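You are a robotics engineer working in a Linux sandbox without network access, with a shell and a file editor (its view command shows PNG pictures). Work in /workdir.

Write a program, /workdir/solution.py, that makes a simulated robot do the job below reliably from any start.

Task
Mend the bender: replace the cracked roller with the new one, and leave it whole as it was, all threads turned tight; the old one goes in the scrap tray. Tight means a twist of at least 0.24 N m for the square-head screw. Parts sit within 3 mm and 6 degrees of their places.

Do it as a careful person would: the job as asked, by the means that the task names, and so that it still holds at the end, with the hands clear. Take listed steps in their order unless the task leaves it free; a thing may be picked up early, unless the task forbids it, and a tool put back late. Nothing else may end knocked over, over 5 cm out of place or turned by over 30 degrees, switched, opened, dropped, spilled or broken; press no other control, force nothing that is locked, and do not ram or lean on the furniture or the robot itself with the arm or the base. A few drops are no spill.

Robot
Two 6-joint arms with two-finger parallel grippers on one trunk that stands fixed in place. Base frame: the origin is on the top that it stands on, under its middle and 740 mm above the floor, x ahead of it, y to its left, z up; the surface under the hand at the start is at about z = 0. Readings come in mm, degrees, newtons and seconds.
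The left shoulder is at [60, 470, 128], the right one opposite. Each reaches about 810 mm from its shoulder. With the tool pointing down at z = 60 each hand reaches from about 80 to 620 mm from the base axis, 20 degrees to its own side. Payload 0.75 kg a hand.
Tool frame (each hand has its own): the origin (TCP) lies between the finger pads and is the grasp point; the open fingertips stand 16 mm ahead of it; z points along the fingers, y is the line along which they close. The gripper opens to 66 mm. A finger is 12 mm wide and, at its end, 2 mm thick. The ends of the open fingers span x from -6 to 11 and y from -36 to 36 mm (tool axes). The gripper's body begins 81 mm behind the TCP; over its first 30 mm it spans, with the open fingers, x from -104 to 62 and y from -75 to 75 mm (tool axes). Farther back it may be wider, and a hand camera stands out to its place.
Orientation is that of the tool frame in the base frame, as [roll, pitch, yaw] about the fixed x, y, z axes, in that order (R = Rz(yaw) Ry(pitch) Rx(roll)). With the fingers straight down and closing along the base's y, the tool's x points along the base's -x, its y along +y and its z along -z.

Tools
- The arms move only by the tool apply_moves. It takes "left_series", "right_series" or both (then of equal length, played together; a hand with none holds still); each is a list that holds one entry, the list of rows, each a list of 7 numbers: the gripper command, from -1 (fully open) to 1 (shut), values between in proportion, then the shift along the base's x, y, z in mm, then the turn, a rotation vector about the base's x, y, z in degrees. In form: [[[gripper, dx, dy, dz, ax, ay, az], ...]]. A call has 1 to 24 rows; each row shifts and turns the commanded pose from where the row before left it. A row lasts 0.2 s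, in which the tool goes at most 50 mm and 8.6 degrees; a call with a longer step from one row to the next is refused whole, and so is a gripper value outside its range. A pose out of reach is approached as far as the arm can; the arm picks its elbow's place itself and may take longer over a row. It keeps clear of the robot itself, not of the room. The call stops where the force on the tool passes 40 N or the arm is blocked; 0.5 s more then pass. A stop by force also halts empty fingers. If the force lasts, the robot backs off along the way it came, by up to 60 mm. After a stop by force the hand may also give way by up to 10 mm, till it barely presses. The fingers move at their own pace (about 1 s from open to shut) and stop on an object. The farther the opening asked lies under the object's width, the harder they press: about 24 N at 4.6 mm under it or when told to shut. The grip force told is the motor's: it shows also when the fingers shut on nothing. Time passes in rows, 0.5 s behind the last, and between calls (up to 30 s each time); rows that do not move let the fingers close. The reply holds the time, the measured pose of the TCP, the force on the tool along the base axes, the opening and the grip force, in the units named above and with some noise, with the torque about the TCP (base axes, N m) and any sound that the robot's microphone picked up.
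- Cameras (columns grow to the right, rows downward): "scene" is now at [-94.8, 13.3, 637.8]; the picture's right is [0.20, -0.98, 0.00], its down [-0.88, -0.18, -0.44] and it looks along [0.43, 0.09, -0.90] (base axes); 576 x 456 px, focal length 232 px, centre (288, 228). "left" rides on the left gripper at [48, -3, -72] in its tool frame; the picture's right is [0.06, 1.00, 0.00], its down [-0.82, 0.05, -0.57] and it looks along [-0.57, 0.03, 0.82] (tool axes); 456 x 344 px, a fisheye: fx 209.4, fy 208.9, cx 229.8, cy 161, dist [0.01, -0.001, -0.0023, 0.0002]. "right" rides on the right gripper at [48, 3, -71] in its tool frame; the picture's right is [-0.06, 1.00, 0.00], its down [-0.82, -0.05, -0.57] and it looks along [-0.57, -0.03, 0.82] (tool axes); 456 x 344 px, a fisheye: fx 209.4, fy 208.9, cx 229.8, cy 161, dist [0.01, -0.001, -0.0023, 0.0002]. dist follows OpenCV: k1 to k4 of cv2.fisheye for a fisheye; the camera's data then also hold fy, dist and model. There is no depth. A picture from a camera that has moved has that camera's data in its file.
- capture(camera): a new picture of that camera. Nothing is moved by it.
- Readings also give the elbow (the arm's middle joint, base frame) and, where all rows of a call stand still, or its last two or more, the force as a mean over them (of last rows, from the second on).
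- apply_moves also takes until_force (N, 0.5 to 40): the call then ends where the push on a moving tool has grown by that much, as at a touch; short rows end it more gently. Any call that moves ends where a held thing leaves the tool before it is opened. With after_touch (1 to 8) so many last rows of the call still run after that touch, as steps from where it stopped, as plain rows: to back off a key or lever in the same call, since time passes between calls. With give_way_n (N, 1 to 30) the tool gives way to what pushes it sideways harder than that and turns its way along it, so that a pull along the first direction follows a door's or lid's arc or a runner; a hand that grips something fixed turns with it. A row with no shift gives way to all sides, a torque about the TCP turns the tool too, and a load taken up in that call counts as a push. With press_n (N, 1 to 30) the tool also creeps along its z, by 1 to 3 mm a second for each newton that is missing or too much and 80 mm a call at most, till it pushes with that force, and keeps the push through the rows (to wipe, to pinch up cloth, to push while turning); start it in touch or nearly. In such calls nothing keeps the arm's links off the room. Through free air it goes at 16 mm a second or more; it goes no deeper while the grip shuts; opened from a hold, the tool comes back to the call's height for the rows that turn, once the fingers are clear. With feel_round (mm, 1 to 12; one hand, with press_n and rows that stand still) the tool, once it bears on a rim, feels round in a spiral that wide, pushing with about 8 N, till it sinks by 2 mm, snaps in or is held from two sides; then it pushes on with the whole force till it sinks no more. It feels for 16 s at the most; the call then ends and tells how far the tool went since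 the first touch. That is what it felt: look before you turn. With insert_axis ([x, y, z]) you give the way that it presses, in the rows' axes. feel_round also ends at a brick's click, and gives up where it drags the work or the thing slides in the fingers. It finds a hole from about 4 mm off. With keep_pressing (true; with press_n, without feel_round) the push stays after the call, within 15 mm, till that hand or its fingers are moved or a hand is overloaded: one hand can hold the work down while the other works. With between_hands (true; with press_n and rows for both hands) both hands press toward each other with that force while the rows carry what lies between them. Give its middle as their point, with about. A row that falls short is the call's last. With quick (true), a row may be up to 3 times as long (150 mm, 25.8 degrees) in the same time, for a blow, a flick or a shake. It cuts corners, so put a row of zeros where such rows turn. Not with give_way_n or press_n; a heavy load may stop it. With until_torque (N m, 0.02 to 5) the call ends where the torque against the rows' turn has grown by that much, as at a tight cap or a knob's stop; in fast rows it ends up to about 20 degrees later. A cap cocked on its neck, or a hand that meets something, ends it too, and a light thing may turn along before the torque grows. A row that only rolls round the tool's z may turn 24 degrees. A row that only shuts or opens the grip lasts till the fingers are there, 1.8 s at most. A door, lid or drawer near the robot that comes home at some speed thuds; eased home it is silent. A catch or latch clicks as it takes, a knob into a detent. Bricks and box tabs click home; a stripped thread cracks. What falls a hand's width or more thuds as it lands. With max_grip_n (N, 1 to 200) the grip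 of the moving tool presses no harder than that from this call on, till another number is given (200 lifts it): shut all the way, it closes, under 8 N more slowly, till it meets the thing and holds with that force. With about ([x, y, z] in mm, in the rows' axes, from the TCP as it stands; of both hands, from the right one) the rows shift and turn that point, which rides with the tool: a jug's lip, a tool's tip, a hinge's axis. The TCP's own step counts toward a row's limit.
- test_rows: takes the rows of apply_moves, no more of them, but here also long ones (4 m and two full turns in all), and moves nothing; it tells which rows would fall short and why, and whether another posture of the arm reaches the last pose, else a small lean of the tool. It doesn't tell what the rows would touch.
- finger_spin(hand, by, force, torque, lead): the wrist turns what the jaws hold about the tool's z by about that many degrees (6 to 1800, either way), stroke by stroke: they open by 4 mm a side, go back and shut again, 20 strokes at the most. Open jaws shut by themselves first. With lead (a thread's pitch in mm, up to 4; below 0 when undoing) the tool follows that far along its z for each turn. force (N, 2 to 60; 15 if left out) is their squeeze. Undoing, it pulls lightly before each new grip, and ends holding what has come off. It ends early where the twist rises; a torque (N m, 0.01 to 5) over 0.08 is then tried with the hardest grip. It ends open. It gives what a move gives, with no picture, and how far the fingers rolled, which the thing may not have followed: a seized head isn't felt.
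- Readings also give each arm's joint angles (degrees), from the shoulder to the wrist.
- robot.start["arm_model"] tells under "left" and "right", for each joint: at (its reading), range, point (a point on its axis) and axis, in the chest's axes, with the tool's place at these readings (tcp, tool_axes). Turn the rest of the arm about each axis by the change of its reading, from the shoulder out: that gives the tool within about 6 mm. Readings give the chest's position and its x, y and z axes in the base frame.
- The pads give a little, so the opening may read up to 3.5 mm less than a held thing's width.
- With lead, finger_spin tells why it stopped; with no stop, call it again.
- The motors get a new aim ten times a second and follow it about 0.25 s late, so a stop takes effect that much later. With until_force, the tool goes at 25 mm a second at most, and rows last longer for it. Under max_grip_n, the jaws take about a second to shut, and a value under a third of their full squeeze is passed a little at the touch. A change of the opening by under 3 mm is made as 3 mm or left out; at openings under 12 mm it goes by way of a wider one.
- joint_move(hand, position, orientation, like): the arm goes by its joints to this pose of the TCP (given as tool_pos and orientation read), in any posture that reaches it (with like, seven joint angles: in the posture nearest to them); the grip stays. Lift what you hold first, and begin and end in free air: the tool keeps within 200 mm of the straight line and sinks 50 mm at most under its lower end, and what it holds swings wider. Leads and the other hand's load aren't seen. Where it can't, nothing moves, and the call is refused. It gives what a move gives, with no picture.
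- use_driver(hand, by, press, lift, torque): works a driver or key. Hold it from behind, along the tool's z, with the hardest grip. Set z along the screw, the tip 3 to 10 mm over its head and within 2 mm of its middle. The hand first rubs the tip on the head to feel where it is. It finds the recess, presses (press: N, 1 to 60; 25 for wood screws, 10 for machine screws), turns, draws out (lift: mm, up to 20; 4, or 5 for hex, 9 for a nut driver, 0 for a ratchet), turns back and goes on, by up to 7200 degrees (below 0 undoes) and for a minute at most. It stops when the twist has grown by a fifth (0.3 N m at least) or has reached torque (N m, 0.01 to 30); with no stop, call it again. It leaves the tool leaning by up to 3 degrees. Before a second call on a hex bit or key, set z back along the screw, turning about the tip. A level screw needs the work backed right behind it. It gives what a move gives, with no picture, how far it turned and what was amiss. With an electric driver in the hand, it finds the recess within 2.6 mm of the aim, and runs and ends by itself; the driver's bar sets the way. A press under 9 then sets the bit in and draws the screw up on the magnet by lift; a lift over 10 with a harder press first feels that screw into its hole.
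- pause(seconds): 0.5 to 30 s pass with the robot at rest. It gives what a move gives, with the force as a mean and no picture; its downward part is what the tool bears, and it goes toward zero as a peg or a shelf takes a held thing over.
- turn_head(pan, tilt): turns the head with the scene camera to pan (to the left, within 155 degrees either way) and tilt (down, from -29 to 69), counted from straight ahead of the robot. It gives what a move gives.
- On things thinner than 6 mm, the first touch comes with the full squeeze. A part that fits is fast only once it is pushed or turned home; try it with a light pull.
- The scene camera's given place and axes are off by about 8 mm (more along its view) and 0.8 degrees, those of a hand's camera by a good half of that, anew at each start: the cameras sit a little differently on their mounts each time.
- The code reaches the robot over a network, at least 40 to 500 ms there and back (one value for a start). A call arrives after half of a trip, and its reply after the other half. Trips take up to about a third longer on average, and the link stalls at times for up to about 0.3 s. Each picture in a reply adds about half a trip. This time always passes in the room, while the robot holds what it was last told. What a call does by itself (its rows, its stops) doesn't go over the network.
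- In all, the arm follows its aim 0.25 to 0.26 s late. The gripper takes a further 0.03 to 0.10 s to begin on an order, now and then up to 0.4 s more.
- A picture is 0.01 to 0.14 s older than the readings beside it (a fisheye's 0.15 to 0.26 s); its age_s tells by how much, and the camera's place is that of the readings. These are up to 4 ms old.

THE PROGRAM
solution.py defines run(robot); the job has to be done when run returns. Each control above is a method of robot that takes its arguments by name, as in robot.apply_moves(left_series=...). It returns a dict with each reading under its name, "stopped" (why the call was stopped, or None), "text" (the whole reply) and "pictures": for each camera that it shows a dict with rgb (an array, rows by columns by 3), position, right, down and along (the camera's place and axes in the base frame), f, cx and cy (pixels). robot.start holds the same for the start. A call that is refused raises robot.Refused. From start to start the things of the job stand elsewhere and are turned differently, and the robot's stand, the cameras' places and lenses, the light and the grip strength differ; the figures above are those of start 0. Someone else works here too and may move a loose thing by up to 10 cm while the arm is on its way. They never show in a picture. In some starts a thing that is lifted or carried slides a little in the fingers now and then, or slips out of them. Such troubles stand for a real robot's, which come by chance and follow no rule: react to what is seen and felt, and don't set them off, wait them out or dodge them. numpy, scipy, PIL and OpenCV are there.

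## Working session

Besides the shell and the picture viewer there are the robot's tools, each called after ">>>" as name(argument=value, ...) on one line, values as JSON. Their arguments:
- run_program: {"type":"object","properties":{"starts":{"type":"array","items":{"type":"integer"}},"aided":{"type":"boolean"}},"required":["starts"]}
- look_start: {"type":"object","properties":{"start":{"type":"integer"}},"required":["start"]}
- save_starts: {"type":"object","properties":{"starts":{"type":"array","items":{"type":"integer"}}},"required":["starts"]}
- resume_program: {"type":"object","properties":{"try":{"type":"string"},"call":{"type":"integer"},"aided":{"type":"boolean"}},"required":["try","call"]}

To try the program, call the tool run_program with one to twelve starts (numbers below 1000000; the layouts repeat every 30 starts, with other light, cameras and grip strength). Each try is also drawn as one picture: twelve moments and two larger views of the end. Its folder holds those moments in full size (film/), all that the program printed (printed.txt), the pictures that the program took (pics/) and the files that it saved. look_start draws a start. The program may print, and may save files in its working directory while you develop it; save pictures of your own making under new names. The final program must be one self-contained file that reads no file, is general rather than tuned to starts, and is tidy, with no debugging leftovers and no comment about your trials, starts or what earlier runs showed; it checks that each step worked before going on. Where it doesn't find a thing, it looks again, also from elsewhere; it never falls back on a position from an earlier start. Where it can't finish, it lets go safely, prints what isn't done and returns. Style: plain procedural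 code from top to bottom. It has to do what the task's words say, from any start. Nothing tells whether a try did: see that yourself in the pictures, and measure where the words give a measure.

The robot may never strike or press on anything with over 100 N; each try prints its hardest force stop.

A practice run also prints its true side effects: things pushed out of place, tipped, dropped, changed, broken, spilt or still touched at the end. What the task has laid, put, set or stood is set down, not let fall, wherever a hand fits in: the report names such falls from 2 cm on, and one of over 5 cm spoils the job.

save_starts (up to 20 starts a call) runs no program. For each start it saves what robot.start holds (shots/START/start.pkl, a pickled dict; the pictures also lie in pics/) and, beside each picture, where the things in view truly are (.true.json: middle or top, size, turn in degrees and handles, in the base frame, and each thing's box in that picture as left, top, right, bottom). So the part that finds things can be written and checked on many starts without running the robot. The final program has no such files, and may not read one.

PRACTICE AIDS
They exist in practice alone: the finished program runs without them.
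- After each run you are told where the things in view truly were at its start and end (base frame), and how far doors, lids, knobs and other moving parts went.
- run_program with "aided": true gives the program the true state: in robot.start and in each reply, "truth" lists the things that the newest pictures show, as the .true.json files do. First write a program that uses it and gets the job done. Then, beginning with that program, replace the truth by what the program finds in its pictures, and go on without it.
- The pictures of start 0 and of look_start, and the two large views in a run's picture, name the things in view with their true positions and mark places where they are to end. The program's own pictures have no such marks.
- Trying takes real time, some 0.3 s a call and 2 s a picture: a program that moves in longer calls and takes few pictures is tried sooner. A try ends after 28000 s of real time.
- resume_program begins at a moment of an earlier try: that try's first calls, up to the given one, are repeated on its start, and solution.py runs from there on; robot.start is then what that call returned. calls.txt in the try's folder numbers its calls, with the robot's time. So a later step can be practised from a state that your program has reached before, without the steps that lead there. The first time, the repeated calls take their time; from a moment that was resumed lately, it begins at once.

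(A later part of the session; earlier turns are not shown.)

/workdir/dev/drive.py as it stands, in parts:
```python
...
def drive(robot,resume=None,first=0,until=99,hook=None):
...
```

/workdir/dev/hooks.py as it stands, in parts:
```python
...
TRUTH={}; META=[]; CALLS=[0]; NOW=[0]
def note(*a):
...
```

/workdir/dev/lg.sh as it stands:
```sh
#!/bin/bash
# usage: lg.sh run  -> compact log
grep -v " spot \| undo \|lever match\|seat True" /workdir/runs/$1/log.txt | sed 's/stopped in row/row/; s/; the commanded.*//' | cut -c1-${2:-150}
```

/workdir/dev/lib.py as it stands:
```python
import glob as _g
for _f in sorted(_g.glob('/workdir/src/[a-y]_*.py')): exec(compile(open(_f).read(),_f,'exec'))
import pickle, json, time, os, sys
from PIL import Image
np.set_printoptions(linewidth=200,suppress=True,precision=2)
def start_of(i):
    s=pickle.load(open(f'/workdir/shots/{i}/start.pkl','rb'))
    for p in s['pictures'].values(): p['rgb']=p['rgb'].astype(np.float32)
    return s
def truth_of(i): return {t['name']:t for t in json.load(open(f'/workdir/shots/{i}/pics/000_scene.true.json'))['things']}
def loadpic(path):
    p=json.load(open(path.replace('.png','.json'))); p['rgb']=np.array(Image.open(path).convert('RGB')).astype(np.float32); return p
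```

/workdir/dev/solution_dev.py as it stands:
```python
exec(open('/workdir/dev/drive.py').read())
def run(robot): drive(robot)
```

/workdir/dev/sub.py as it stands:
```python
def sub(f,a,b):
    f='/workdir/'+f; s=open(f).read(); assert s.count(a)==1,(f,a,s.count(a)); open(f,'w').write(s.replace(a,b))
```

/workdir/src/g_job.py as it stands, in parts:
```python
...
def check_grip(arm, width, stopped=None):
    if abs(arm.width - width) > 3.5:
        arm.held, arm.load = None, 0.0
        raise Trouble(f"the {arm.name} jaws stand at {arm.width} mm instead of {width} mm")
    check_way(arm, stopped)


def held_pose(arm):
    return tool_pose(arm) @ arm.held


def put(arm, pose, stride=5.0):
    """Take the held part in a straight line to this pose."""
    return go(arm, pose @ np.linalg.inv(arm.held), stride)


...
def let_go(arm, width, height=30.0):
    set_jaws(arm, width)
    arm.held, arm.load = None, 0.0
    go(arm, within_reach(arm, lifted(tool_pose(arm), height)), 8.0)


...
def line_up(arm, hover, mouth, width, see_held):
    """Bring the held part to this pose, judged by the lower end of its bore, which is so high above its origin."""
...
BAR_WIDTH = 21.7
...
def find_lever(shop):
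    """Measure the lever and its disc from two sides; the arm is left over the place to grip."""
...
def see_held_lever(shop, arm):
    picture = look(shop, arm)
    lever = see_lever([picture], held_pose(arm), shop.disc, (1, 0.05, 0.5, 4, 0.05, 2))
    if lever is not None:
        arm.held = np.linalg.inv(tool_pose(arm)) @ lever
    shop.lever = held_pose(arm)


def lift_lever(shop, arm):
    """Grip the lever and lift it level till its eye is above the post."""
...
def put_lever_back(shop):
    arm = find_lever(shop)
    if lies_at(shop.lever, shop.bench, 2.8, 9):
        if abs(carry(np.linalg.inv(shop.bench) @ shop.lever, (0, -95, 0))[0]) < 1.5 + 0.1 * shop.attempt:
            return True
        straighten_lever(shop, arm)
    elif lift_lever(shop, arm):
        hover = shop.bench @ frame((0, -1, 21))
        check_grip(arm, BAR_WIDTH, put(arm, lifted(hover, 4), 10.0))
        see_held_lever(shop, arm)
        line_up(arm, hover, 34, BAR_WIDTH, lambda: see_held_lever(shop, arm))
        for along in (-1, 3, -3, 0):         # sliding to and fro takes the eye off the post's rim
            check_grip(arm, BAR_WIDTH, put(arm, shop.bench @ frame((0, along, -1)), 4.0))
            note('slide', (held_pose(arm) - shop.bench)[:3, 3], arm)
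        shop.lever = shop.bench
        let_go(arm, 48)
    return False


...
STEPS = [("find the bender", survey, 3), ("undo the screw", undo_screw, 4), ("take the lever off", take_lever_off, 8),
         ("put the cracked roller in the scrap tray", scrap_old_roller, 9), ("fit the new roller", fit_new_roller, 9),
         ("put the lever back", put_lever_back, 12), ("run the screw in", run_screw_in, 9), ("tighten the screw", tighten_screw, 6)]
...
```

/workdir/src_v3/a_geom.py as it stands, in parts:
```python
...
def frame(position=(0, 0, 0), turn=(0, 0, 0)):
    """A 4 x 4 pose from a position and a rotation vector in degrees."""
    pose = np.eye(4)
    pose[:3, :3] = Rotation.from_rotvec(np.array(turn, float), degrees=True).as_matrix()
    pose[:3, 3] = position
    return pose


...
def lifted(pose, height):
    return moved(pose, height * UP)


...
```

>>> run_program(starts=[16,17,18,23,24,25,26,27,28], aided=true)

```text
start 16: the program ran to its end; ended at 503 s after 324 calls; force stops 0; side effects: none; picture: runs/035_start16/film.png
truly, at the start (base frame, mm): new roller middle [179.0, -231.0, 11.0], turned -111.0 degrees; bending lever middle [255.0, 0.0, 32.0], turned -90.0 degrees; cover disc middle [255.0, 95.0, 51.0], turned -90.0 degrees; square-head screw middle [255.0, 95.0, 55.0], turned -90.0 degrees; cracked roller middle [255.0, 95.0, 23.0], turned -90.0 degrees; bender scrap top [192.0, 299.0, 4.0], turned -85.0 degrees; box key middle [298.0, -261.0, 63.0], turned -95.0 degrees; scrap tray middle [192.0, 299.0, 18.0], turned -85.0 degrees; leaflet middle [540.0, -20.0, 133.0], turned -94.0 degrees; key stand middle [298.0, -261.0, 14.0], turned -95.0 degrees
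truly, at the end (base frame, mm): new roller middle [255.0, 95.0, 23.0], turned -36.0 degrees; bending lever middle [255.0, -1.0, 32.0], turned -90.0 degrees; cover disc middle [255.0, 94.0, 51.0], turned -90.0 degrees; square-head screw middle [255.0, 95.0, 55.0], turned -14.0 degrees; cracked roller middle [197.0, 304.0, 15.0], turned -100.0 degrees; bender scrap top [192.0, 299.0, 4.0], turned -85.0 degrees; box key middle [298.0, -261.0, 63.0], turned -95.0 degrees; scrap tray middle [192.0, 299.0, 18.0], turned -85.0 degrees; key stand middle [298.0, -261.0, 14.0], turned -95.0 degrees
The screw was twisted with 0.40 N m.

start 17: the program ran to its end; ended at 484 s after 297 calls; force stops 0; side effects: none; picture: runs/035_start17/film.png
truly, at the start (base frame, mm): new roller middle [113.0, -201.0, 11.0], turned 116.0 degrees; bending lever middle [255.0, -100.0, 32.0], turned -90.0 degrees; cover disc middle [255.0, -5.0, 51.0], turned -90.0 degrees; square-head screw middle [255.0, -5.0, 55.0], turned -90.0 degrees; cracked roller middle [255.0, -5.0, 23.0], turned -90.0 degrees; bender scrap top [187.0, 172.0, 4.0], turned -88.0 degrees; scrap tray middle [187.0, 172.0, 18.0], turned -88.0 degrees; leaflet middle [564.0, 26.0, 133.0], turned -95.0 degrees; box key middle [304.0, -377.0, 63.0], turned -52.0 degrees; key stand middle [304.0, -377.0, 14.0], turned -52.0 degrees
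truly, at the end (base frame, mm): new roller middle [255.0, -4.0, 23.0], turned 177.0 degrees; bending lever middle [255.0, -101.0, 32.0], turned -90.0 degrees; cover disc middle [256.0, -5.0, 51.0], turned -90.0 degrees; square-head screw middle [255.0, -5.0, 55.0], turned -29.0 degrees; cracked roller middle [194.0, 176.0, 15.0], turned -105.0 degrees; bender scrap top [187.0, 172.0, 4.0], turned -88.0 degrees; box key middle [304.0, -377.0, 63.0], turned -52.0 degrees; key stand middle [304.0, -377.0, 14.0], turned -52.0 degrees; scrap tray middle [187.0, 172.0, 18.0], turned -88.0 degrees
The screw was twisted with 0.43 N m.

start 18: the program ran to its end; ended at 530 s after 341 calls; force stops 0; side effects: none; picture: runs/035_start18/film.png
truly, at the start (base frame, mm): new roller middle [191.0, -231.0, 11.0], turned -157.0 degrees; bending lever middle [255.0, 0.0, 32.0], turned -90.0 degrees; cover disc middle [255.0, 95.0, 51.0], turned -90.0 degrees; square-head screw middle [255.0, 95.0, 55.0], turned -90.0 degrees; cracked roller middle [255.0, 95.0, 23.0], turned -90.0 degrees; bender scrap top [248.0, 329.0, 4.0], turned -54.0 degrees; box key middle [344.0, -227.0, 63.0], turned -57.0 degrees; scrap tray middle [248.0, 329.0, 18.0], turned -54.0 degrees; key stand middle [344.0, -227.0, 14.0], turned -57.0 degrees; leaflet middle [577.0, 113.0, 133.0], turned -86.0 degrees
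truly, at the end (base frame, mm): new roller middle [255.0, 95.0, 23.0], turned -128.0 degrees; bending lever middle [255.0, -1.0, 32.0], turned -90.0 degrees; cover disc middle [255.0, 94.0, 51.0], turned -91.0 degrees; square-head screw middle [255.0, 95.0, 55.0], turned -30.0 degrees; cracked roller middle [256.0, 334.0, 15.0], turned -70.0 degrees; bender scrap top [248.0, 329.0, 4.0], turned -54.0 degrees; scrap tray middle [248.0, 329.0, 18.0], turned -54.0 degrees; box key middle [344.0, -227.0, 63.0], turned -57.0 degrees; key stand middle [344.0, -227.0, 14.0], turned -57.0 degrees
The screw was twisted with 0.40 N m.

start 23: the program ran to its end; ended at 582 s after 343 calls; force stops 0; side effects: none; picture: runs/035_start23/film.png
truly, at the start (base frame, mm): new roller middle [159.0, -275.0, 11.0], turned 111.0 degrees; bending lever middle [255.0, 0.0, 32.0], turned -90.0 degrees; cover disc middle [255.0, 95.0, 51.0], turned -90.0 degrees; square-head screw middle [255.0, 95.0, 55.0], turned -90.0 degrees; cracked roller middle [255.0, 95.0, 23.0], turned -90.0 degrees; bender scrap top [278.0, 319.0, 4.0], turned -112.0 degrees; box key middle [331.0, -208.0, 63.0], turned -77.0 degrees; key stand middle [331.0, -208.0, 14.0], turned -77.0 degrees; leaflet middle [539.0, 83.0, 133.0], turned -99.0 degrees; scrap tray middle [278.0, 319.0, 18.0], turned -112.0 degrees
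truly, at the end (base frame, mm): new roller middle [255.0, 95.0, 23.0], turned 173.0 degrees; bending lever middle [255.0, -1.0, 32.0], turned -90.0 degrees; cover disc middle [255.0, 95.0, 51.0], turned -89.0 degrees; square-head screw middle [255.0, 95.0, 55.0], turned -30.0 degrees; cracked roller middle [288.0, 336.0, 15.0], turned -95.0 degrees; bender scrap top [278.0, 319.0, 4.0], turned -112.0 degrees; scrap tray middle [278.0, 319.0, 18.0], turned -112.0 degrees; box key middle [331.0, -208.0, 63.0], turned -77.0 degrees; key stand middle [331.0, -208.0, 14.0], turned -77.0 degrees
The screw was twisted with 0.45 N m.

start 24: the program ran to its end; ended at 488 s after 299 calls; force stops 0; side effects: none; picture: runs/035_start24/film.png
truly, at the start (base frame, mm): new roller middle [191.0, -215.0, 11.0], turned 3.0 degrees; bending lever middle [305.0, -50.0, 32.0], turned -90.0 degrees; cover disc middle [305.0, 45.0, 51.0], turned -90.0 degrees; square-head screw middle [305.0, 45.0, 55.0], turned -90.0 degrees; cracked roller middle [305.0, 45.0, 23.0], turned -90.0 degrees; bender scrap top [213.0, 297.0, 4.0], turned -128.0 degrees; box key middle [361.0, -311.0, 63.0], turned -89.0 degrees; key stand middle [361.0, -311.0, 14.0], turned -89.0 degrees; scrap tray middle [213.0, 297.0, 18.0], turned -128.0 degrees; leaflet middle [659.0, -4.0, 133.0], turned -87.0 degrees
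truly, at the end (base frame, mm): new roller middle [305.0, 45.0, 23.0], turned -85.0 degrees; bending lever middle [304.0, -51.0, 32.0], turned -90.0 degrees; cover disc middle [305.0, 46.0, 51.0], turned -87.0 degrees; square-head screw middle [305.0, 45.0, 55.0], turned -103.0 degrees; cracked roller middle [214.0, 293.0, 15.0], turned -95.0 degrees; bender scrap top [213.0, 297.0, 4.0], turned -128.0 degrees; box key middle [361.0, -311.0, 63.0], turned -89.0 degrees; scrap tray middle [213.0, 297.0, 18.0], turned -128.0 degrees; key stand middle [361.0, -311.0, 14.0], turned -89.0 degrees
The screw was twisted with 0.46 N m.

start 25: the program ran to its end; ended at 518 s after 338 calls; force stops 0; side effects: none; picture: runs/035_start25/film.png
truly, at the start (base frame, mm): new roller middle [177.0, -175.0, 11.0], turned 18.0 degrees; bending lever middle [305.0, 0.0, 32.0], turned -90.0 degrees; cover disc middle [305.0, 95.0, 51.0], turned -90.0 degrees; square-head screw middle [305.0, 95.0, 55.0], turned -90.0 degrees; cracked roller middle [305.0, 95.0, 23.0], turned -90.0 degrees; bender scrap top [306.0, 287.0, 4.0], turned -98.0 degrees; scrap tray middle [306.0, 287.0, 18.0], turned -98.0 degrees; leaflet middle [536.0, 139.0, 133.0], turned -100.0 degrees; box key middle [385.0, -221.0, 63.0], turned -61.0 degrees; key stand middle [385.0, -221.0, 14.0], turned -61.0 degrees
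truly, at the end (base frame, mm): new roller middle [305.0, 95.0, 23.0], turned -12.0 degrees; bending lever middle [306.0, -1.0, 32.0], turned -90.0 degrees; cover disc middle [305.0, 94.0, 51.0], turned -90.0 degrees; square-head screw middle [305.0, 95.0, 55.0], turned -28.0 degrees; cracked roller middle [316.0, 289.0, 15.0], turned -99.0 degrees; bender scrap top [306.0, 287.0, 4.0], turned -98.0 degrees; scrap tray middle [306.0, 287.0, 18.0], turned -98.0 degrees; box key middle [385.0, -221.0, 63.0], turned -61.0 degrees; key stand middle [385.0, -221.0, 14.0], turned -61.0 degrees; leaflet middle [536.0, 139.0, 133.0], turned -100.0 degrees
The screw was twisted with 0.41 N m.

start 26: the program ran to its end; ended at 547 s after 306 calls; force stops 0; side effects: none; picture: runs/035_start26/film.png
truly, at the start (base frame, mm): new roller middle [126.0, -69.0, 11.0], turned -8.0 degrees; bending lever middle [255.0, -100.0, 32.0], turned -90.0 degrees; cover disc middle [255.0, -5.0, 51.0], turned -90.0 degrees; square-head screw middle [255.0, -5.0, 55.0], turned -90.0 degrees; cracked roller middle [255.0, -5.0, 23.0], turned -90.0 degrees; bender scrap top [317.0, 256.0, 4.0], turned -60.0 degrees; box key middle [419.0, -251.0, 63.0], turned -112.0 degrees; scrap tray middle [317.0, 256.0, 18.0], turned -60.0 degrees; key stand middle [419.0, -251.0, 14.0], turned -112.0 degrees; leaflet middle [598.0, -128.0, 133.0], turned -95.0 degrees
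truly, at the end (base frame, mm): new roller middle [255.0, -5.0, 23.0], turned 54.0 degrees; bending lever middle [254.0, -101.0, 32.0], turned -90.0 degrees; cover disc middle [255.0, -4.0, 51.0], turned -91.0 degrees; square-head screw middle [255.0, -5.0, 55.0], turned -31.0 degrees; cracked roller middle [329.0, 264.0, 15.0], turned 154.0 degrees; bender scrap top [317.0, 256.0, 4.0], turned -60.0 degrees; box key middle [419.0, -251.0, 63.0], turned -112.0 degrees; scrap tray middle [317.0, 256.0, 18.0], turned -60.0 degrees; key stand middle [419.0, -251.0, 14.0], turned -112.0 degrees
The screw was twisted with 0.41 N m.

start 27: the program ran to its end; ended at 689 s after 422 calls; force stops 0; side effects: none; picture: runs/035_start27/film.png
truly, at the start (base frame, mm): new roller middle [218.0, -313.0, 11.0], turned -19.0 degrees; bending lever middle [255.0, 0.0, 32.0], turned -90.0 degrees; cover disc middle [255.0, 95.0, 51.0], turned -90.0 degrees; square-head screw middle [255.0, 95.0, 55.0], turned -90.0 degrees; cracked roller middle [255.0, 95.0, 23.0], turned -90.0 degrees; bender scrap top [352.0, 352.0, 4.0], turned -128.0 degrees; box key middle [360.0, -127.0, 63.0], turned -57.0 degrees; key stand middle [360.0, -127.0, 14.0], turned -57.0 degrees; leaflet middle [572.0, -39.0, 133.0], turned -97.0 degrees; scrap tray middle [352.0, 352.0, 18.0], turned -128.0 degrees
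truly, at the end (base frame, mm): new roller middle [255.0, 95.0, 23.0], turned 48.0 degrees; bending lever middle [254.0, -1.0, 32.0], turned -90.0 degrees; cover disc middle [255.0, 94.0, 51.0], turned -91.0 degrees; square-head screw middle [255.0, 95.0, 55.0], turned -14.0 degrees; cracked roller middle [361.0, 340.0, 15.0], turned -115.0 degrees; bender scrap top [352.0, 351.0, 4.0], turned -128.0 degrees; scrap tray middle [352.0, 351.0, 18.0], turned -128.0 degrees; box key middle [360.0, -127.0, 63.0], turned -57.0 degrees; key stand middle [360.0, -127.0, 14.0], turned -57.0 degrees
The screw was twisted with 0.41 N m.

start 28: the program ran to its end; ended at 487 s after 297 calls; force stops 0; side effects: none; picture: runs/035_start28/film.png
truly, at the start (base frame, mm): new roller middle [116.0, -195.0, 11.0], turned -16.0 degrees; bending lever middle [205.0, -50.0, 32.0], turned -90.0 degrees; cover disc middle [205.0, 45.0, 51.0], turned -90.0 degrees; square-head screw middle [205.0, 45.0, 55.0], turned -90.0 degrees; cracked roller middle [205.0, 45.0, 23.0], turned -90.0 degrees; bender scrap top [299.0, 229.0, 4.0], turned -97.0 degrees; scrap tray middle [299.0, 229.0, 18.0], turned -97.0 degrees; box key middle [227.0, -298.0, 63.0], turned -74.0 degrees; leaflet middle [552.0, 6.0, 133.0], turned -91.0 degrees; key stand middle [227.0, -298.0, 14.0], turned -74.0 degrees
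truly, at the end (base frame, mm): new roller middle [205.0, 45.0, 23.0], turned 44.0 degrees; bending lever middle [205.0, -51.0, 32.0], turned -90.0 degrees; cover disc middle [205.0, 46.0, 51.0], turned -90.0 degrees; square-head screw middle [205.0, 45.0, 55.0], turned -29.0 degrees; cracked roller middle [309.0, 223.0, 15.0], turned 145.0 degrees; bender scrap top [299.0, 229.0, 4.0], turned -97.0 degrees; box key middle [227.0, -298.0, 63.0], turned -74.0 degrees; key stand middle [227.0, -298.0, 14.0], turned -74.0 degrees; scrap tray middle [299.0, 229.0, 18.0], turned -97.0 degrees
The screw was twisted with 0.43 N m.
```

```bash
cd /workdir && for s in 16 17 18 23 24 25 26 27 28; do echo == $s $(grep -c "lever match" runs/035_start$s/log.txt) $(grep -c "mouth" runs/035_start$s/log.txt) $(grep -c "down \[" runs/035_start$s/log.txt) $(grep -c "flats" runs/035_start$s/log.txt) $(grep -c " in [0-9]" runs/035_start$s/log.txt) $(grep SNAP runs/035_start$s/log.txt | awk '{printf "%s ",$2}'); done; dev/lg.sh 035_start27 135 | sed -n '/SNAP 2/,/SNAP 6/p' | grep -v "look n\|slide"
```

```text
== 16 4 1 2 3 6 0s 26s 121s 169s 210s 289s 349s 471s
== 17 4 1 1 3 6 0s 28s 127s 183s 226s 270s 330s 449s
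== 18 4 1 2 3 6 0s 27s 124s 174s 217s 307s 363s 488s
== 23 4 1 2 3 6 0s 30s 131s 186s 236s 342s 410s 534s
== 24 4 1 1 3 6 0s 28s 124s 180s 228s 269s 328s 445s
== 25 4 1 2 3 6 0s 27s 126s 170s 213s 296s 354s 479s
== 26 4 1 1 3 6 0s 31s 132s 190s 245s 294s 359s 513s
== 27 6 1 2 3 6 0s 29s 135s 188s 237s 345s 523s 655s
== 28 4 1 1 3 6 0s 27s 125s 175s 222s 268s 327s 449s
#66 135s SNAP 2
#72 144s  see lever [ 0.2  0.2 -0.1] 0.00 0.86 err [ 0.2 -0.  -0.6] yaw -0.2 tilt 0.1/0
#77 152s  see lever [-0.1  1.2  1.4] 0.00 0.82 err [-0.1  0.   0.9] yaw 0.1 tilt 1.5/0
#77 152s  see lever [ 0.1  0.3 -0. ] 0.00 0.78 err [ 0.1  0.  -0.5] yaw -0.2 tilt 0.0/0
#77 152s  see disc [-0.1  1.3 -0. ] 0.57 0.62 err [-0.1  1.2 -0.5] tilt 0.0/0 screw [0. 0. 9.] 0
#86 164s  see lever [-1.1  3.2 20.9] 0.00 0.59 err [ 1.4 -0.2  1.4] yaw -0.7 tilt 2.2/1
#89 168s  see lever [ 66.9 -13.9  23.2] 0.00 0.72 err [ 1.1 -0.3  0.7] yaw -0.4 tilt 0.6/1
#97 181s  see lever [ 68.6 -12.9  -0. ] 0.00 0.91 err [0.5 0.9 1.5] yaw 0.2 tilt 0.2/1
#101 188s  see lever [ 68.8 -13.8  -3.1] 0.00 0.88 err [ 0.8  0.1 -1.6] yaw 0.1 tilt 0.6/1
#101 188s  see lever [ 69.1 -13.3  -0.7] 0.00 0.86 err [0.9 0.5 0.8] yaw 0.1 tilt 0.1/1
#101 188s  see disc [ 68.3 -13.   -0.7] 0.60 0.68 err [0.4 0.1 0.8] tilt 0.1/1 screw [0. 0. 4.] 1
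#101 188s SNAP 3
#110 201s  see old [-0.3  0.1 11.5] 0.85 0.86 err [-0.2  0.2 -0.5] tilt 0.5/0
#114 205s  see old [-0.4  0.1 12.7] 0.74 0.82 err [-0.4  0.2  0.7] tilt 0.5/0
#120 215s  see old [-0.8  0.  13.1] 0.45 0.77 err [-0.9  0.   1.1] tilt 0.5/0
#125 225s  see old [100.5 248.3  33.8] 0.67 0.81 err [-4.5  4.3  2.8] tilt 0.1/1
#127 226s see tray [357.5 350.6   0. ] 0.5265755208333334
#129 230s down [364.5 338.6   6.4] [left [365.  337.6  29.1] z[-0.2  1.1] h125 F[-3. -0. 11.] M0.06 w49.7]
#135 237s SNAP 4
#143 246s  see new [ -36.9 -411.9   -9.6] 0.78 0.98 err [ 0.1 -3.9 -9.6] tilt 0.4/0
#147 250s  see new [   2.  -360.1   -5. ] 0.68 0.83 err [-3.2 -4.2 -5. ] tilt 1.1/0
#152 258s  see new [   4.1 -359.4   -7.1] 0.83 0.98 err [-1.1 -3.3 -7.1] tilt 0.9/0
#156 262s  see new [   1.6 -360.2   -4.1] 0.70 0.90 err [-3.6 -4.  -4.1] tilt 1.7/0
#162 271s  see new [   0.1 -360.8   -1.7] 0.57 0.96 err [-5.1 -4.7 -1.7] tilt 1.6/0
#166 280s  see new [-131.7  -93.3   19.9] 0.56 0.79 err [-0.3 -5.2  1.9] tilt 2.4/2
#168 283s down [129.6   0.    1.8] [right [130.1   2.7  24.6] z[0.4 0.1] h-105 F[ 1. -2. 11.] M0.09 w48.6]
#181 301s  see new [-129.   -89.9    0.1] 0.95 0.87 err [-0.  -3.8  0.1] tilt 0.7/0
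#185 306s  see new [-129.7  -90.3    0. ] 0.88 0.87 err [-0.6 -3.9  0. ] tilt 2.1/0
#191 315s  see new [-130.2  -89.3    0.2] 0.69 0.93 err [-0.1 -2.9  0.2] tilt 1.7/0
#195 321s  see new [-0.8  1.1 60.4] 0.60 0.93 err [-0.7 -0.1  1.4] tilt 1.2/2
#198 325s  see new [ 0.1  1.3 55.6] 0.63 0.88 err [0.2 0.2 1.6] tilt 0.5/1
#198 325s hover [0.1 1.3 0.6] [ 0.2  0.5 -0.2]
#201 329s  see new [-0.2  1.1 54.1] 0.65 0.91 err [-0.3  0.1  1.1] tilt 0.6/1
#201 329s hover [-0.2  1.1 -0.9] [-0.1 -0.5 -0.1]
#204 333s  see new [ 0.5  0.3 54.3] 0.64 0.93 err [-0.5  0.2  1.3] tilt 0.4/1
#204 333s hover [ 0.5  0.3 -0.7] [ 0.4  0.1 -0.1]
#207 336s  see new [-0.6  0.1 38.5] 0.62 0.89 err [-0.5  0.1  1.5] tilt 0.3/1
#207 336s mouth [-0.6  0.1 26.5] [left [261.6  89.3  62.1] z[-0.8  0.7] h149 F[ 0. -1. -0.] M-0.01 w48.6]
#208 339s seat [-0.4  0.1  1.1] [left [261.8  89.5  36.8] z[-0.7  0.3] h149 F[ 1.  2. 13.] M0.13 w48.6]
#213 345s  see new [-0.8 -0.2 13. ] 0.78 0.89 err [-0.7  0.1  1. ] tilt 1.6/0
#213 345s SNAP 5
#218 352s  see lever [ 68.5 -12.8  -0. ] 0.00 0.92 err [0.4 0.9 1.5] yaw 0.3 tilt 0.2/1
#222 359s  see lever [ 68.7 -13.9  -3. ] 0.00 0.89 err [ 0.7  0.2 -1.5] yaw 0.1 tilt 0.7/1
#222 359s  see lever [ 69.  -13.2  -0.8] 0.00 0.89 err [0.8 0.5 0.7] yaw 0.1 tilt 0.2/1
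#222 359s  see disc [ 68.2 -13.1  -0.8] 0.58 0.72 err [0.3 0.  0.7] tilt 0.2/1 screw [0. 0. 4.] 1
#231 372s  see lever [65.7 -9.6 18.9] 0.00 0.75 err [ 2.4 -0.2  0.4] yaw -0.9 tilt 1.1/1
#234 375s  see lever [ 67.6 -11.2  27.7] 0.00 0.73 err [ 2.2 -0.7  1.2] yaw -1.0 tilt 0.8/1
#237 378s  see lever [-0.3  2.7 21. ] 0.00 0.74 err [ 1.7 -0.   1.5] yaw -0.4 tilt 1.1/1
#240 382s  see lever [-2.   0.7 20.7] 0.00 0.66 err [-0.1  0.2  1.2] yaw -0.4 tilt 0.4/0
#240 382s hover [-2.1  1.5 -0.3] [ 0.4 -0.2 -0.4]
#243 385s  see lever [-2.1 -0.2 19.1] 0.00 0.69 err [0.9 1.3 1.6] yaw -0.4 tilt 0.7/1
#243 385s hover [-1.8  0.5 -1.9] [0.5 0.5 0.6]
#246 389s  see lever [ 0.1 -1.2 20. ] 0.00 0.63 err [0.1 1.2 1.5] yaw -0.2 tilt 0.6/1
#246 389s hover [ 0.1 -0.6 -1. ] [ 0.6  0.  -0.2]
#258 407s  see lever [ 2.5 -2.3 -0.1] 0.00 0.91 err [  2.5  -0.6 -10.6] yaw -1.2 tilt 0.1/5
#263 416s  see lever [0.4 0.7 8.3] 0.00 0.87 err [ 0.3 -0.1 -2.3] yaw -0.1 tilt 4.6/5
#263 416s  see disc [0.7 2.7 8.4] 0.58 0.85 err [ 0.7  2.7 -2.2] tilt 4.6/5 screw [ 0. -1.  4.] 5
#272 428s  see lever [-0.1  4.9 23.6] 0.00 0.69 err [0.1 1.1 0. ] yaw -0.1 tilt 2.8/2
#275 431s  see lever [-0.3  1.1 21.6] 0.00 0.64 err [-0.9  0.7  0.1] yaw 0.5 tilt 0.3/1
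#278 434s  see lever [ 0.2  0.4 20.2] 0.00 0.60 err [1.  1.1 0.7] yaw -0.4 tilt 0.4/1
#278 434s hover [ 0.   1.3 -0.8] [ 0.1 -0.4 -0.4]
#281 438s  see lever [ 0.3  0.1 20.7] 0.00 0.62 err [0.2 0.7 0.2] yaw -0.0 tilt 0.3/1
#281 438s hover [ 0.2  1.  -0.3] [ 0.1 -0.3 -0. ]
#293 456s  see lever [ 2.8 -2.7 -0.2] 0.00 0.93 err [  2.8  -1.  -10.7] yaw -1.4 tilt 0.1/5
#298 465s  see lever [0.9 0.2 7.7] 0.00 0.86 err [ 0.9 -0.6 -2.9] yaw -0.4 tilt 4.6/5
#298 465s  see disc [1.3 2.9 7.8] 0.60 0.82 err [ 1.3  2.8 -2.8] tilt 4.6/5 screw [ 0. -1.  5.] 5
#307 477s  see lever [-1.7  4.2 23.6] 0.00 0.67 err [ 0.3 -0.7  0.1] yaw -0.1 tilt 2.9/1
#310 480s  see lever [-1.4  0.8 21.3] 0.00 0.54 err [ 0.8 -0.7  0.8] yaw -0.1 tilt 0.7/1
#313 484s  see lever [-0.9 -0.3 20.3] 0.00 0.61 err [ 0.  -0.6  0.8] yaw -0.1 tilt 0.1/1
#313 484s hover [-1.   0.6 -0.7] [ 0.1 -0.1 -0.1]
#316 488s  see lever [-1.1 -1.  20.7] 0.00 0.62 err [-0.2 -0.3  0.2] yaw 0.2 tilt 0.2/1
#316 488s hover [-1.2 -0.  -0.3] [ 0.  -0.2  0.2]
#319 492s  see lever [ 0.3 -0.  21.7] 0.00 0.59 err [ 0.3 -0.3  0.2] yaw -0.2 tilt 0.0/1
#319 492s hover [0.3 1.  0.7] [ 0.   0.  -0.2]
#323 497s  see lever [-0.9 -0.2 17.3] 0.00 0.60 err [-0.7 -0.6  0.8] yaw 0.2 tilt 0.5/1
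#323 497s hover [-0.6  0.6 -3.7] [0.3 0.4 0.2]
#335 514s  see lever [ 0.2 -0.3 -0.3] 0.00 0.90 err [ 1.2  0.5 -0.8] yaw -0.6 tilt 0.1/0
#340 523s  see lever [ 0.2  0.2 -0.1] 0.00 0.88 err [ 1.2  0.3 -0.6] yaw -0.5 tilt 1.0/0
#340 523s  see lever [ 0.3 -0.3 -0.3] 0.00 0.81 err [ 1.3  0.5 -0.8] yaw -0.6 tilt 0.0/0
#340 523s  see disc [-0.   0.3 -0.3] 0.58 0.68 err [-0.   1.3 -0.8] tilt 0.0/0 screw [0. 1. 9.] 0
#340 523s SNAP 6
```

```bash
cd /workdir && for s in 27 16 17 18 23 24 25 26 28; do echo == $s; sed -n '/SNAP 5/,/SNAP 6/p' runs/035_start$s/log.txt | grep slide | cut -c1-120; done
```

```text
== 27
#247 392s slide [ 0.1 -2.5  4.8] [left [259.8  25.3  56.4] z[-0.5 -1.3] h-91 F[ 0.  2. 14.] M0.00 w21.7]
#248 393s slide [ 0.5 -2.1  3.9] [left [260.   26.3  56.4] z[-0.4 -2.1] h-91 F[ 3. -8.  2.] M0.00 w21.7]
#249 394s slide [ 0.6 -2.3  4.3] [left [260.4  25.8  56.6] z[-0.4 -1.8] h-90 F[-4. 10.  1.] M-0.09 w21.7]
#250 395s slide [ 0.7 -2.9  3.8] [left [260.5  25.5  56.3] z[-0.3 -2. ] h-90 F[ 1. -3. 10.] M-0.01 w21.7]
#282 441s slide [-0.7 -1.6  3.1] [left [259.3  27.6  55.4] z[-0.1 -2.8] h-91 F[-2.  7.  6.] M0.00 w21.7]
#283 442s slide [-0.5 -1.9  2. ] [left [259.4  28.   55. ] z[-0.2 -3.5] h-91 F[ 1. -7.  5.] M-0.02 w21.7]
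#284 443s slide [-0.3 -2.4  3.2] [left [260.1  26.9  55.6] z[-0.3 -2.9] h-91 F[-4. 10.  1.] M0.05 w21.7]
#285 444s slide [-0.3 -2.7  2.8] [left [260.1  26.9  55.5] z[-0.2 -3.2] h-91 F[-2. -1. 11.] M0.05 w21.7]
#324 499s slide [-0.4 -1.5  0.3] [left [260.3  28.9  49.4] z[-0.7 -2.4] h-91 F[ 1.  0. -3.] M0.05 w21.7]
#325 500s slide [-0.4 -0.8 -1.7] [left [259.3  30.   47.9] z[-0.6 -2.8] h-92 F[  4. -12.  -6.] M-0.09 w21.7]
#326 501s slide [-0.3 -1.8 -0.7] [left [260.2  28.8  48.6] z[-0.6 -2.6] h-91 F[-2.  9. -4.] M0.01 w21.7]
#327 502s slide [-0.5 -1.7 -0.6] [left [260.   28.8  48.6] z[-0.6 -2.5] h-91 F[ 2. -4. -2.] M0.01 w21.7]
== 16
#228 328s slide [-0.1 -0.6  1.1] [left [257.   32.4  53.2] z[ 0.  -2.2] h-90 F[1. 2. 3.] M-0.04 w21.8]
#229 329s slide [-0.9 -0.1 -0.6] [left [256.6  33.1  51.7] z[-0.2 -2.4] h-90 F[ 4. -7. -2.] M-0.07 w21.8]
#230 330s slide [-0.1 -0.3 -0.1] [left [257.3  32.5  51.8] z[-0.3 -2. ] h-90 F[-4.  9. -4.] M-0.03 w21.8]
#231 330s slide [-0.1 -0.3 -0.3] [left [257.4  32.4  51.5] z[-0.3 -1.9] h-90 F[ 2. -2.  4.] M-0.07 w21.8]
== 17
#201 310s slide [-0.6 -0.3  2.4] [right [256.8 -70.7  49.6] z[-0.2  0.2] h-89 F[ 0. -0.  2.] M-0.01 w21.9]
#202 311s slide [-0.4 -0.2  1.7] [right [257.3 -70.1  49.5] z[-0.5 -0.5] h-89 F[ -6. -12.   2.] M0.04 w21.6]
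#203 312s slide [-0.6  0.1  2.7] [right [256.9 -70.7  49.3] z[0.2 0.7] h-89 F[ 3.  7. -1.] M0.01 w21.9]
#204 313s slide [-0.8 -0.4  2.4] [right [256.6 -71.   49.3] z[-0.1  0.4] h-89 F[-4. -8.  0.] M0.06 w21.6]
== 18
#236 344s slide [-0.3 -0.2  0.1] [left [256.   37.7  51.6] z[-0.3 -1. ] h-89 F[0. 2. 7.] M0.04 w21.8]
#237 345s slide [-0.1  0.3 -0.6] [left [255.9  38.6  51.3] z[-0.1 -1.4] h-89 F[ 4. -8. -2.] M-0.01 w21.8]
#238 346s slide [-0.3 -0.1  0.6] [left [255.9  37.7  51.8] z[-0.3 -0.8] h-89 F[-5. 12. -2.] M0.00 w21.8]
#239 346s slide [-0.2 -0.1  0.3] [left [256.   37.7  51.5] z[-0.3 -0.8] h-89 F[ 1. -2.  2.] M0.00 w21.8]
== 23
#241 387s slide [-0.2 -1.2  3.8] [left [257.3  38.2  55.7] z[-0.2 -1.8] h-88 F[-1.  4. 10.] M0.02 w21.7]
#242 388s slide [ 0.3 -1.2  2.4] [left [257.3  38.8  55.1] z[ 0.3 -2.5] h-88 F[ 3. -7.  2.] M0.04 w21.7]
#243 389s slide [ 0.2 -0.6  3.5] [left [257.4  38.6  55.2] z[-0.  -1.6] h-88 F[-6. 14.  1.] M-0.02 w21.7]
#244 390s slide [ 0.2 -0.7  0.1] [left [257.4  38.8  52.1] z[ 0.1 -1.9] h-88 F[ 2. -1.  2.] M-0.01 w21.7]
== 24
#197 307s slide [-0.   0.3  2.6] [right [309.6 -13.5  58.3] z[-0.  -1.1] h-88 F[ 2.  2. -3.] M-0.02 w21.8]
#198 308s slide [-0.5  1.   0.1] [right [309.4 -12.3  56.4] z[-0.3 -1.7] h-88 F[ -4. -10.  -6.] M0.03 w21.8]
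#199 309s slide [-0.   0.4 -0.5] [right [309.4 -13.4  55.2] z[ 0.2 -1.1] h-88 F[ 6. 13. -3.] M-0.08 w21.8]
#200 310s slide [-0.2  0.2  0.1] [right [309.3 -13.6  55.8] z[ 0.2 -1.1] h-88 F[-3. -4. -8.] M-0.06 w21.8]
== 25
#230 333s slide [ 0.6 -0.9  3. ] [left [309.4  34.1  57.6] z[ 0.5 -2.1] h-89 F[ 3. -1.  0.] M-0.08 w21.8]
#231 334s slide [ 0.7 -0.5 -0.4] [left [309.3  34.7  54.4] z[ 0.3 -2.3] h-90 F[ 3. -5.  1.] M0.05 w21.8]
#232 335s slide [ 0.7 -0.5  0.7] [left [309.6  34.   54.8] z[ 0.1 -1.7] h-90 F[-4. 12. -3.] M0.02 w21.8]
#233 336s slide [ 0.7 -0.5  0.7] [left [309.7  34.   54.8] z[-0.  -1.7] h-90 F[-1.  6.  0.] M-0.03 w21.8]
== 26
#196 336s slide [0.1 0.4 3.9] [right [253.4 -63.2  55.5] z[-0.3 -0.3] h-89 F[0. 2. 2.] M-0.01 w21.8]
#197 337s slide [0.2 0.5 0.6] [right [253.9 -62.2  53.1] z[-0.6 -1.2] h-89 F[-4. -9. -2.] M-0.05 w21.8]
#198 339s slide [-0.3  0.1  1.1] [right [253.2 -63.1  53. ] z[-0.1 -0.6] h-89 F[ 4.  9. -4.] M-0.12 w21.8]
#199 340s slide [0.7 0.  0.9] [right [254.  -63.3  52.9] z[-0.  -0.7] h-89 F[-1. -4. -6.] M0.01 w21.8]
== 28
#199 308s slide [-0.3 -0.4  1.1] [right [201.9 -16.6  51.9] z[-0.3 -0.7] h-90 F[-0.  3.  2.] M-0.04 w21.9]
#200 309s slide [-0.2  0.6  0.4] [right [202.3 -15.4  51.4] z[-0.4 -0.9] h-90 F[ -4. -14.  -1.] M-0.07 w21.6]
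#201 310s slide [-0.2 -0.4  0.5] [right [202.  -16.9  51. ] z[-0.1 -0.4] h-90 F[ 4. 12. -5.] M-0.07 w21.9]
#202 310s slide [-0.5 -0.3  0.6] [right [202.  -16.9  50.9] z[-0.1 -0.3] h-90 F[-2. -6. -5.] M-0.07 w21.6]
```

```bash
cd /workdir && sed -n '/SNAP 5/,/SNAP 6/p' runs/025_start4/log.txt | grep -v "look n\|match" | cut -c1-125 | awk 'NR>4' | head -48; grep -v "look n\|match\|see disc" runs/026_start4/log.txt | cut -c1-125 | sed -n 5,40p
```

```text
#200 362s  see disc [ 68.1 -15.9  -0.4] 0.59 0.61 err [ 0.2 -0.8  1.1] tilt 0.1/1 screw [0. 0. 4.] 1
#210 377s  see lever [ 66.6 -18.1  17.3] 0.00 0.63 err [1.8 0.3 0.8] yaw 0.1 tilt 1.5/2
#213 381s  see lever [ 67.  -17.6  19.6] 0.00 0.60 err [ 2.2 -0.2  1.1] yaw -0.9 tilt 1.5/1
#216 384s  see lever [ 66.6 -16.5  22.3] 0.00 0.66 err [1.7 0.6 0.8] yaw 0.2 tilt 0.9/1
#219 388s  see lever [-0.9 -3.6 17.7] 0.00 0.72 err [0.2 0.3 2.2] yaw -0.3 tilt 0.3/1
#222 392s  see lever [-2.1 -1.5 18.3] 0.00 0.63 err [0.  0.4 1.8] yaw -0.1 tilt 0.3/1
#222 392s hover [-2.1 -1.6 -1.7] [-0.3  0.2 -0.1]
#226 398s  see lever [ 0.5 -1.4 17. ] 0.00 0.67 err [0.6 0.6 2.4] yaw -0.3 tilt 0.6/1
#226 398s hover [ 0.5 -1.4 -3. ] [-0.5  0.2 -0.3]
#229 402s  see lever [-0.9  0.2 17.4] 0.00 0.66 err [ 0.9 -0.1  1.9] yaw -0.4 tilt 0.3/1
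#229 402s hover [-0.9  0.2 -2.6] [0.1 0.2 0.6]
#232 406s  see lever [-0.1  3.9 13.2] 0.00 0.74 err [1.1 0.1 2.6] yaw -0.4 tilt 4.7/4
#232 406s mouth [-0.2  3.9 13.2] [right [307.9 -16.   55.2] z[-0.6 -0.4] h-89 F[ 1. -0. -1.] M0.00 w21.8]
#236 412s  see lever [-1.7  5.7 21.8] 0.00 0.67 err [-0.   0.9  2.2] yaw 0.1 tilt 1.2/0
#236 412s hover [-1.8  3.2  1.8] [ 1.1 -0.4  0.1]
#239 416s  see lever [-1.4  1.7 17.8] 0.00 0.62 err [-0.4  0.5  2.3] yaw 0.2 tilt 0.1/1
#239 416s hover [-1.4 -0.9 -2.2] [-0.1  0.   0.2]
#242 421s  see lever [ 1.6  3.9 20.3] 0.00 0.60 err [-0.6  1.4  1.8] yaw 0.2 tilt 0.5/1
#242 421s hover [1.5 1.4 0.3] [ 0.4 -0.3  0.2]
#245 425s  see lever [-0.5  3.6 19.8] 0.00 0.67 err [-0.4  1.1  2.3] yaw 0.1 tilt 0.5/1
#245 425s hover [-0.5  1.1 -0.2] [0.4 0.2 0.1]
#249 430s  see lever [-0.2  1.5 19.4] 0.00 0.65 err [-0.   1.2  1.9] yaw 0.2 tilt 0.3/2
#249 430s hover [-0.2 -1.  -0.6] [0.2 0.3 0.2]
#252 435s  see lever [-0.9  1.3 20.8] 0.00 0.65 err [1.1 1.1 2.3] yaw -0.1 tilt 0.1/2
#252 435s hover [-0.9 -1.2  0.8] [-0.  -0.1 -0.1]
#255 438s  see lever [-0.   6.5 14.1] 0.00 0.68 err [0.8 1.2 1.5] yaw -0.1 tilt 5.6/3
#255 438s mouth [-0.2  6.5 14.1] [right [307.3 -13.   57.1] z[ 0.1 -7. ] h-89 F[ 0. -1. -1.] M-0.01 w21.8]
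#259 445s  see lever [ 0.3 -1.6 17.3] 0.00 0.62 err [0.2 0.8 1.8] yaw -0.1 tilt 0.6/2
#259 445s hover [ 0.3  0.9 -2.7] [ 0.6 -0.2 -0.1]
#262 448s  see lever [ 0.2  2.6 12. ] 0.00 0.70 err [1.1 1.9 1.4] yaw -0.2 tilt 4.4/2
#262 448s mouth [ 0.1  2.6 12. ] [right [307.7 -15.3  56.1] z[ -0.  -12.7] h-89 F[ 0.  1. -2.] M-0.07 w21.8]
#263 451s TROUBLE the right hand does not reach [350. -20.  73.] ['put_lever_back:350', 'put_lever_aside:316', 'put:27', 'go:
#264 453s STOP apply_moves stopped in row 7 (right hand): the force on the tool changed by as much as was asked; the commande
#272 466s  see lever [ 2.3 -3.3  0.1] 0.00 0.93 err [  2.3  -0.6 -11.4] yaw -1.4 tilt 0.1/6
#277 475s  see lever [ 0.8 -0.6  7.9] 0.00 0.85 err [ 0.7 -0.4 -3.7] yaw -0.5 tilt 4.5/6
#277 475s  see disc [1.5 2.  8. ] 0.59 0.85 err [ 1.4  3.1 -3.6] tilt 4.5/6 screw [0. 0. 4.] 6
#286 488s  see lever [ 1.7 -1.  29.7] 0.00 0.61 err [0.4 0.3 0.2] yaw -0.1 tilt 2.7/1
#289 492s  see lever [ 1.3 -2.4 24.8] 0.00 0.63 err [0.4 0.5 0.3] yaw 0.1 tilt 0.3/2
#292 496s  see lever [ 0.3 -1.6 19.2] 0.00 0.62 err [0.2 0.2 0.7] yaw 0.0 tilt 0.1/2
#292 496s hover [ 0.3 -1.6 -0.8] [-0.1 -0.1  0. ]
#295 500s  see lever [-0.8  0.1 18.8] 0.00 0.57 err [ 0.5 -0.2  0.3] yaw 0.1 tilt 0.6/2
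#295 500s hover [-0.8  0.  -1.2] [0.  0.6 0.1]
#298 504s  see lever [ 0.2  3.4 11. ] 0.00 0.68 err [0.2 0.5 0.4] yaw 0.0 tilt 4.8/3
#298 504s mouth [ 0.1  3.4 11. ] [right [308.3 -13.9  58.5] z[-0.2 -2.5] h-89 F[ 1.  1. -0.] M0.01 w21.8]
#302 510s  see lever [ 1.6  3.7 20.1] 0.00 0.55 err [-1.2  0.5  0.6] yaw 0.6 tilt 0.2/1
#302 510s hover [1.6 1.3 0.1] [ 0.  -0.2 -0.4]
#305 514s  see lever [ 0.1  2.5 18.2] 0.00 0.55 err [0.  0.5 0.7] yaw 0.0 tilt 0.6/2
#305 514s hover [ 0.1 -0.  -1.8] [-0.5 -0.2  0. ]
#214 381s  see lever [ 66.9 -16.3  19.3] 0.00 0.68 err [ 2.1 -0.1  0.8] yaw -0.1 tilt 1.1/2
#219 387s  see lever [ 67.4 -16.6  27.8] 0.00 0.61 err [ 1.7 -0.2  1.3] yaw -0.4 tilt 1.4/2
#222 391s  see lever [-0.8 -1.1 17.4] 0.00 0.69 err [0.4 0.2 1.9] yaw -0.4 tilt 0.9/1
#225 395s  see lever [-1.5 -0.9 15.6] 0.00 0.68 err [1.2 0.2 2.1] yaw -0.9 tilt 0.6/1
#228 400s  see lever [ 0.5  1.1 20. ] 0.00 0.71 err [ 0.7 -0.1  2.5] yaw -0.2 tilt 0.4/1
#231 404s  see lever [-0.2 -0.3 17.2] 0.00 0.71 err [1.6 0.7 1.7] yaw -0.8 tilt 0.4/1
#231 404s EXP (0, 0) hover [-0.  -0.1 17.2]
#234 408s  see lever [0.5 0.9 1.6] 0.00 0.61 err [0.5 0.5 1.1] yaw -0.2 tilt 0.3/0
#234 408s EXP  down [0.5 0.8 1.6] [right [308.3 -15.9  50.4] z[-0.3 -0.2] h-89 F[1. 1. 2.] M-0.06 w21.8]
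#238 414s EXP  truth [305.0, -50.0, 32.0] yaw -90.0 tilt 0 [305.0, 46.0, 51.0] yaw -90.0 tilt 0 [305.0, 45.0, 60.0] yaw 7.0 t
#243 422s  see lever [-0.2  0.8 -0.2] 0.00 0.94 err [-0.2  0.6 -0.7] yaw 0.2 tilt 0.1/0
#248 432s  see lever [-0.1  1.1  0.2] 0.00 0.83 err [-0.1  0.3 -0.3] yaw 0.3 tilt 0.9/0
#248 432s  see lever [-0.1  0.8 -0.2] 0.00 0.83 err [-0.1  0.6 -0.7] yaw 0.2 tilt 0.0/0
#260 450s  see lever [-1.5 -3.8 13.3] 0.00 0.63 err [-0.3 -0.4  0.7] yaw 0.2 tilt 4.9/5
#263 454s  see lever [-1.  -0.4 19.5] 0.00 0.67 err [0.2 0.9 1. ] yaw 0.1 tilt 1.1/1
#267 458s  see lever [-1.4 -2.3 25.5] 0.00 0.66 err [0.1 0.1 1. ] yaw 0.2 tilt 1.3/1
#270 462s  see lever [-0.5 -1.3 22.1] 0.00 0.65 err [ 0.7 -0.3  1.6] yaw 0.1 tilt 0.7/0
#273 466s  see lever [ 0.2 -0.9 19.4] 0.00 0.64 err [0.3 0.4 0.9] yaw -0.1 tilt 0.9/1
#276 470s  see lever [ 0.7 -0.8 16.7] 0.00 0.67 err [0.8 0.3 1.2] yaw -0.1 tilt 0.6/1
#279 475s  see lever [ 0.6  0.2 18.4] 0.00 0.69 err [-0.3  0.   1.9] yaw 0.0 tilt 0.2/1
#282 479s  see lever [ 3.4 -1.9 18.6] 0.00 0.70 err [ 0.5 -0.1  1.1] yaw -0.1 tilt 0.1/2
#286 485s  see lever [-1.   0.1 16.8] 0.00 0.66 err [-0.1 -0.1  1.3] yaw 0.0 tilt 0.2/2
#286 485s EXP (2, 0) hover [-1.1  0.1 16.8]
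#289 488s  see lever [-0.2  4.2 13. ] 0.00 0.67 err [0.7 0.1 1.4] yaw -0.5 tilt 5.1/5
#289 488s EXP  down [ 0.   1.2 12.9] [right [309.  -17.2  57.4] z[-0.5  5.6] h-88 F[-2. -2. 12.] M0.04 w21.8]
#292 495s  see lever [-0.2  4.5 12.8] 0.00 0.71 err [-0.5 -0.7  1.1] yaw 0.1 tilt 5.3/5
#292 495s EXP  stir 2 [-0.2  1.4 12.6] [right [309.5 -17.   57.4] z[-0.3  5.5] h-88 F[-0.  3.  6.] M0.08 w21.8]
#295 501s  see lever [0.3 2.2 5.6] 0.00 0.66 err [-0.1  0.6  1.1] yaw 0.3 tilt 2.3/2
#295 501s EXP  stir 3.5 [0.3 0.8 5.6] [right [310.1 -17.5  53.9] z[-0.1  5.1] h-88 F[ 3.  6. -1.] M0.08 w21.8]
#300 508s EXP  truth [307.0, -50.0, 32.0] yaw -89.0 tilt 0 [305.0, 45.0, 51.0] yaw -90.0 tilt 0 [305.0, 45.0, 60.0] yaw 9.0 t
#305 516s  see lever [ 0.5  0.7 -0.1] 0.00 0.95 err [ 0.2  0.5 -0.6] yaw 0.2 tilt 0.1/0
#309 525s  see lever [0.2 1.5 1.7] 0.00 0.83 err [-0.1  0.6  1.2] yaw 0.4 tilt 1.2/0
#309 525s  see lever [0.5 0.8 0. ] 0.00 0.83 err [ 0.1  0.5 -0.5] yaw 0.2 tilt 0.0/0
#319 540s  see lever [-0.3 -1.2 17.5] 0.00 0.74 err [-0.6  0.7  1. ] yaw 0.5 tilt 2.0/2
#322 544s  see lever [-1.8  0.5 22. ] 0.00 0.65 err [-0.8  0.8  1.5] yaw 0.1 tilt 1.1/1
#325 547s  see lever [-1.5 -1.  17.6] 0.00 0.68 err [-0.3  0.2  1.1] yaw 0.2 tilt 1.0/1
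```

```bash
cd /workdir && python3 - <<'E'
exec(open('dev/sub.py').read())
sub('src/g_job.py',"for along in (-1, 3, -3, 0): ","for along in (0, 6, -5, 3, 0): ")
E
cat > solution.py <<'E'
exec(open('/workdir/dev/drive.py').read())
def trial(shop):
    for dx,dy in [(0,-2.5),(0,2.2),(0,-3.5),(2.5,0),(-2,1.5),(0,-1.8)]:
        arm=find_lever(shop); note('EXP was',TRUTH['cover disc'],TRUTH['bending lever'],TRUTH['square-head screw'])
        lift_lever(shop,arm)
        hover=shop.bench@frame((dx,dy,21))
        put(arm,lifted(hover,4),10.0); see_held_lever(shop,arm)
        line_up(arm, hover, 34, BAR_WIDTH, lambda: see_held_lever(shop, arm))
        for along in (dy, 6, -5, 3, 0):
            check_grip(arm, BAR_WIDTH, put(arm, shop.bench @ frame((dx*(along==dy), along, -1)), 4.0))
            note('EXP slide',dx,dy, (held_pose(arm) - shop.bench)[:3, 3], arm)
        shop.lever=shop.bench; let_go(arm,48)
    arm=find_lever(shop); note('EXP was',TRUTH['cover disc'],TRUTH['bending lever'],TRUTH['square-head screw'])
    return True
STEPS[5]=('t',trial,1)
def run(robot): drive(robot,resume='035_start27',first=5,until=6)
E
```

```text
(no output)
```

>>> resume_program(try="035_start27", call=213, aided=true)

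```text
start 27: the program ran to its end; ended at 669 s after 234 calls; force stops 0; side effects: none; picture: runs/036_start27/film.png
truly, at the start (base frame, mm): new roller middle [218.0, -313.0, 11.0], turned -19.0 degrees; bending lever middle [255.0, 0.0, 32.0], turned -90.0 degrees; cover disc middle [255.0, 95.0, 51.0], turned -90.0 degrees; square-head screw middle [255.0, 95.0, 55.0], turned -90.0 degrees; cracked roller middle [255.0, 95.0, 23.0], turned -90.0 degrees; bender scrap top [352.0, 352.0, 4.0], turned -128.0 degrees; box key middle [360.0, -127.0, 63.0], turned -57.0 degrees; key stand middle [360.0, -127.0, 14.0], turned -57.0 degrees; leaflet middle [572.0, -39.0, 133.0], turned -97.0 degrees; scrap tray middle [352.0, 352.0, 18.0], turned -128.0 degrees
truly, at the end (base frame, mm): new roller middle [255.0, 95.0, 23.0], turned 48.0 degrees; bending lever middle [254.0, 0.0, 32.0], turned -90.0 degrees; cover disc middle [254.0, 96.0, 51.0], turned -91.0 degrees; square-head screw middle [255.0, 95.0, 60.0], turned 4.0 degrees; cracked roller middle [361.0, 340.0, 15.0], turned -115.0 degrees; bender scrap top [352.0, 351.0, 4.0], turned -128.0 degrees; scrap tray middle [352.0, 351.0, 18.0], turned -128.0 degrees; box key middle [360.0, -127.0, 63.0], turned -57.0 degrees; key stand middle [360.0, -127.0, 14.0], turned -57.0 degrees
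```

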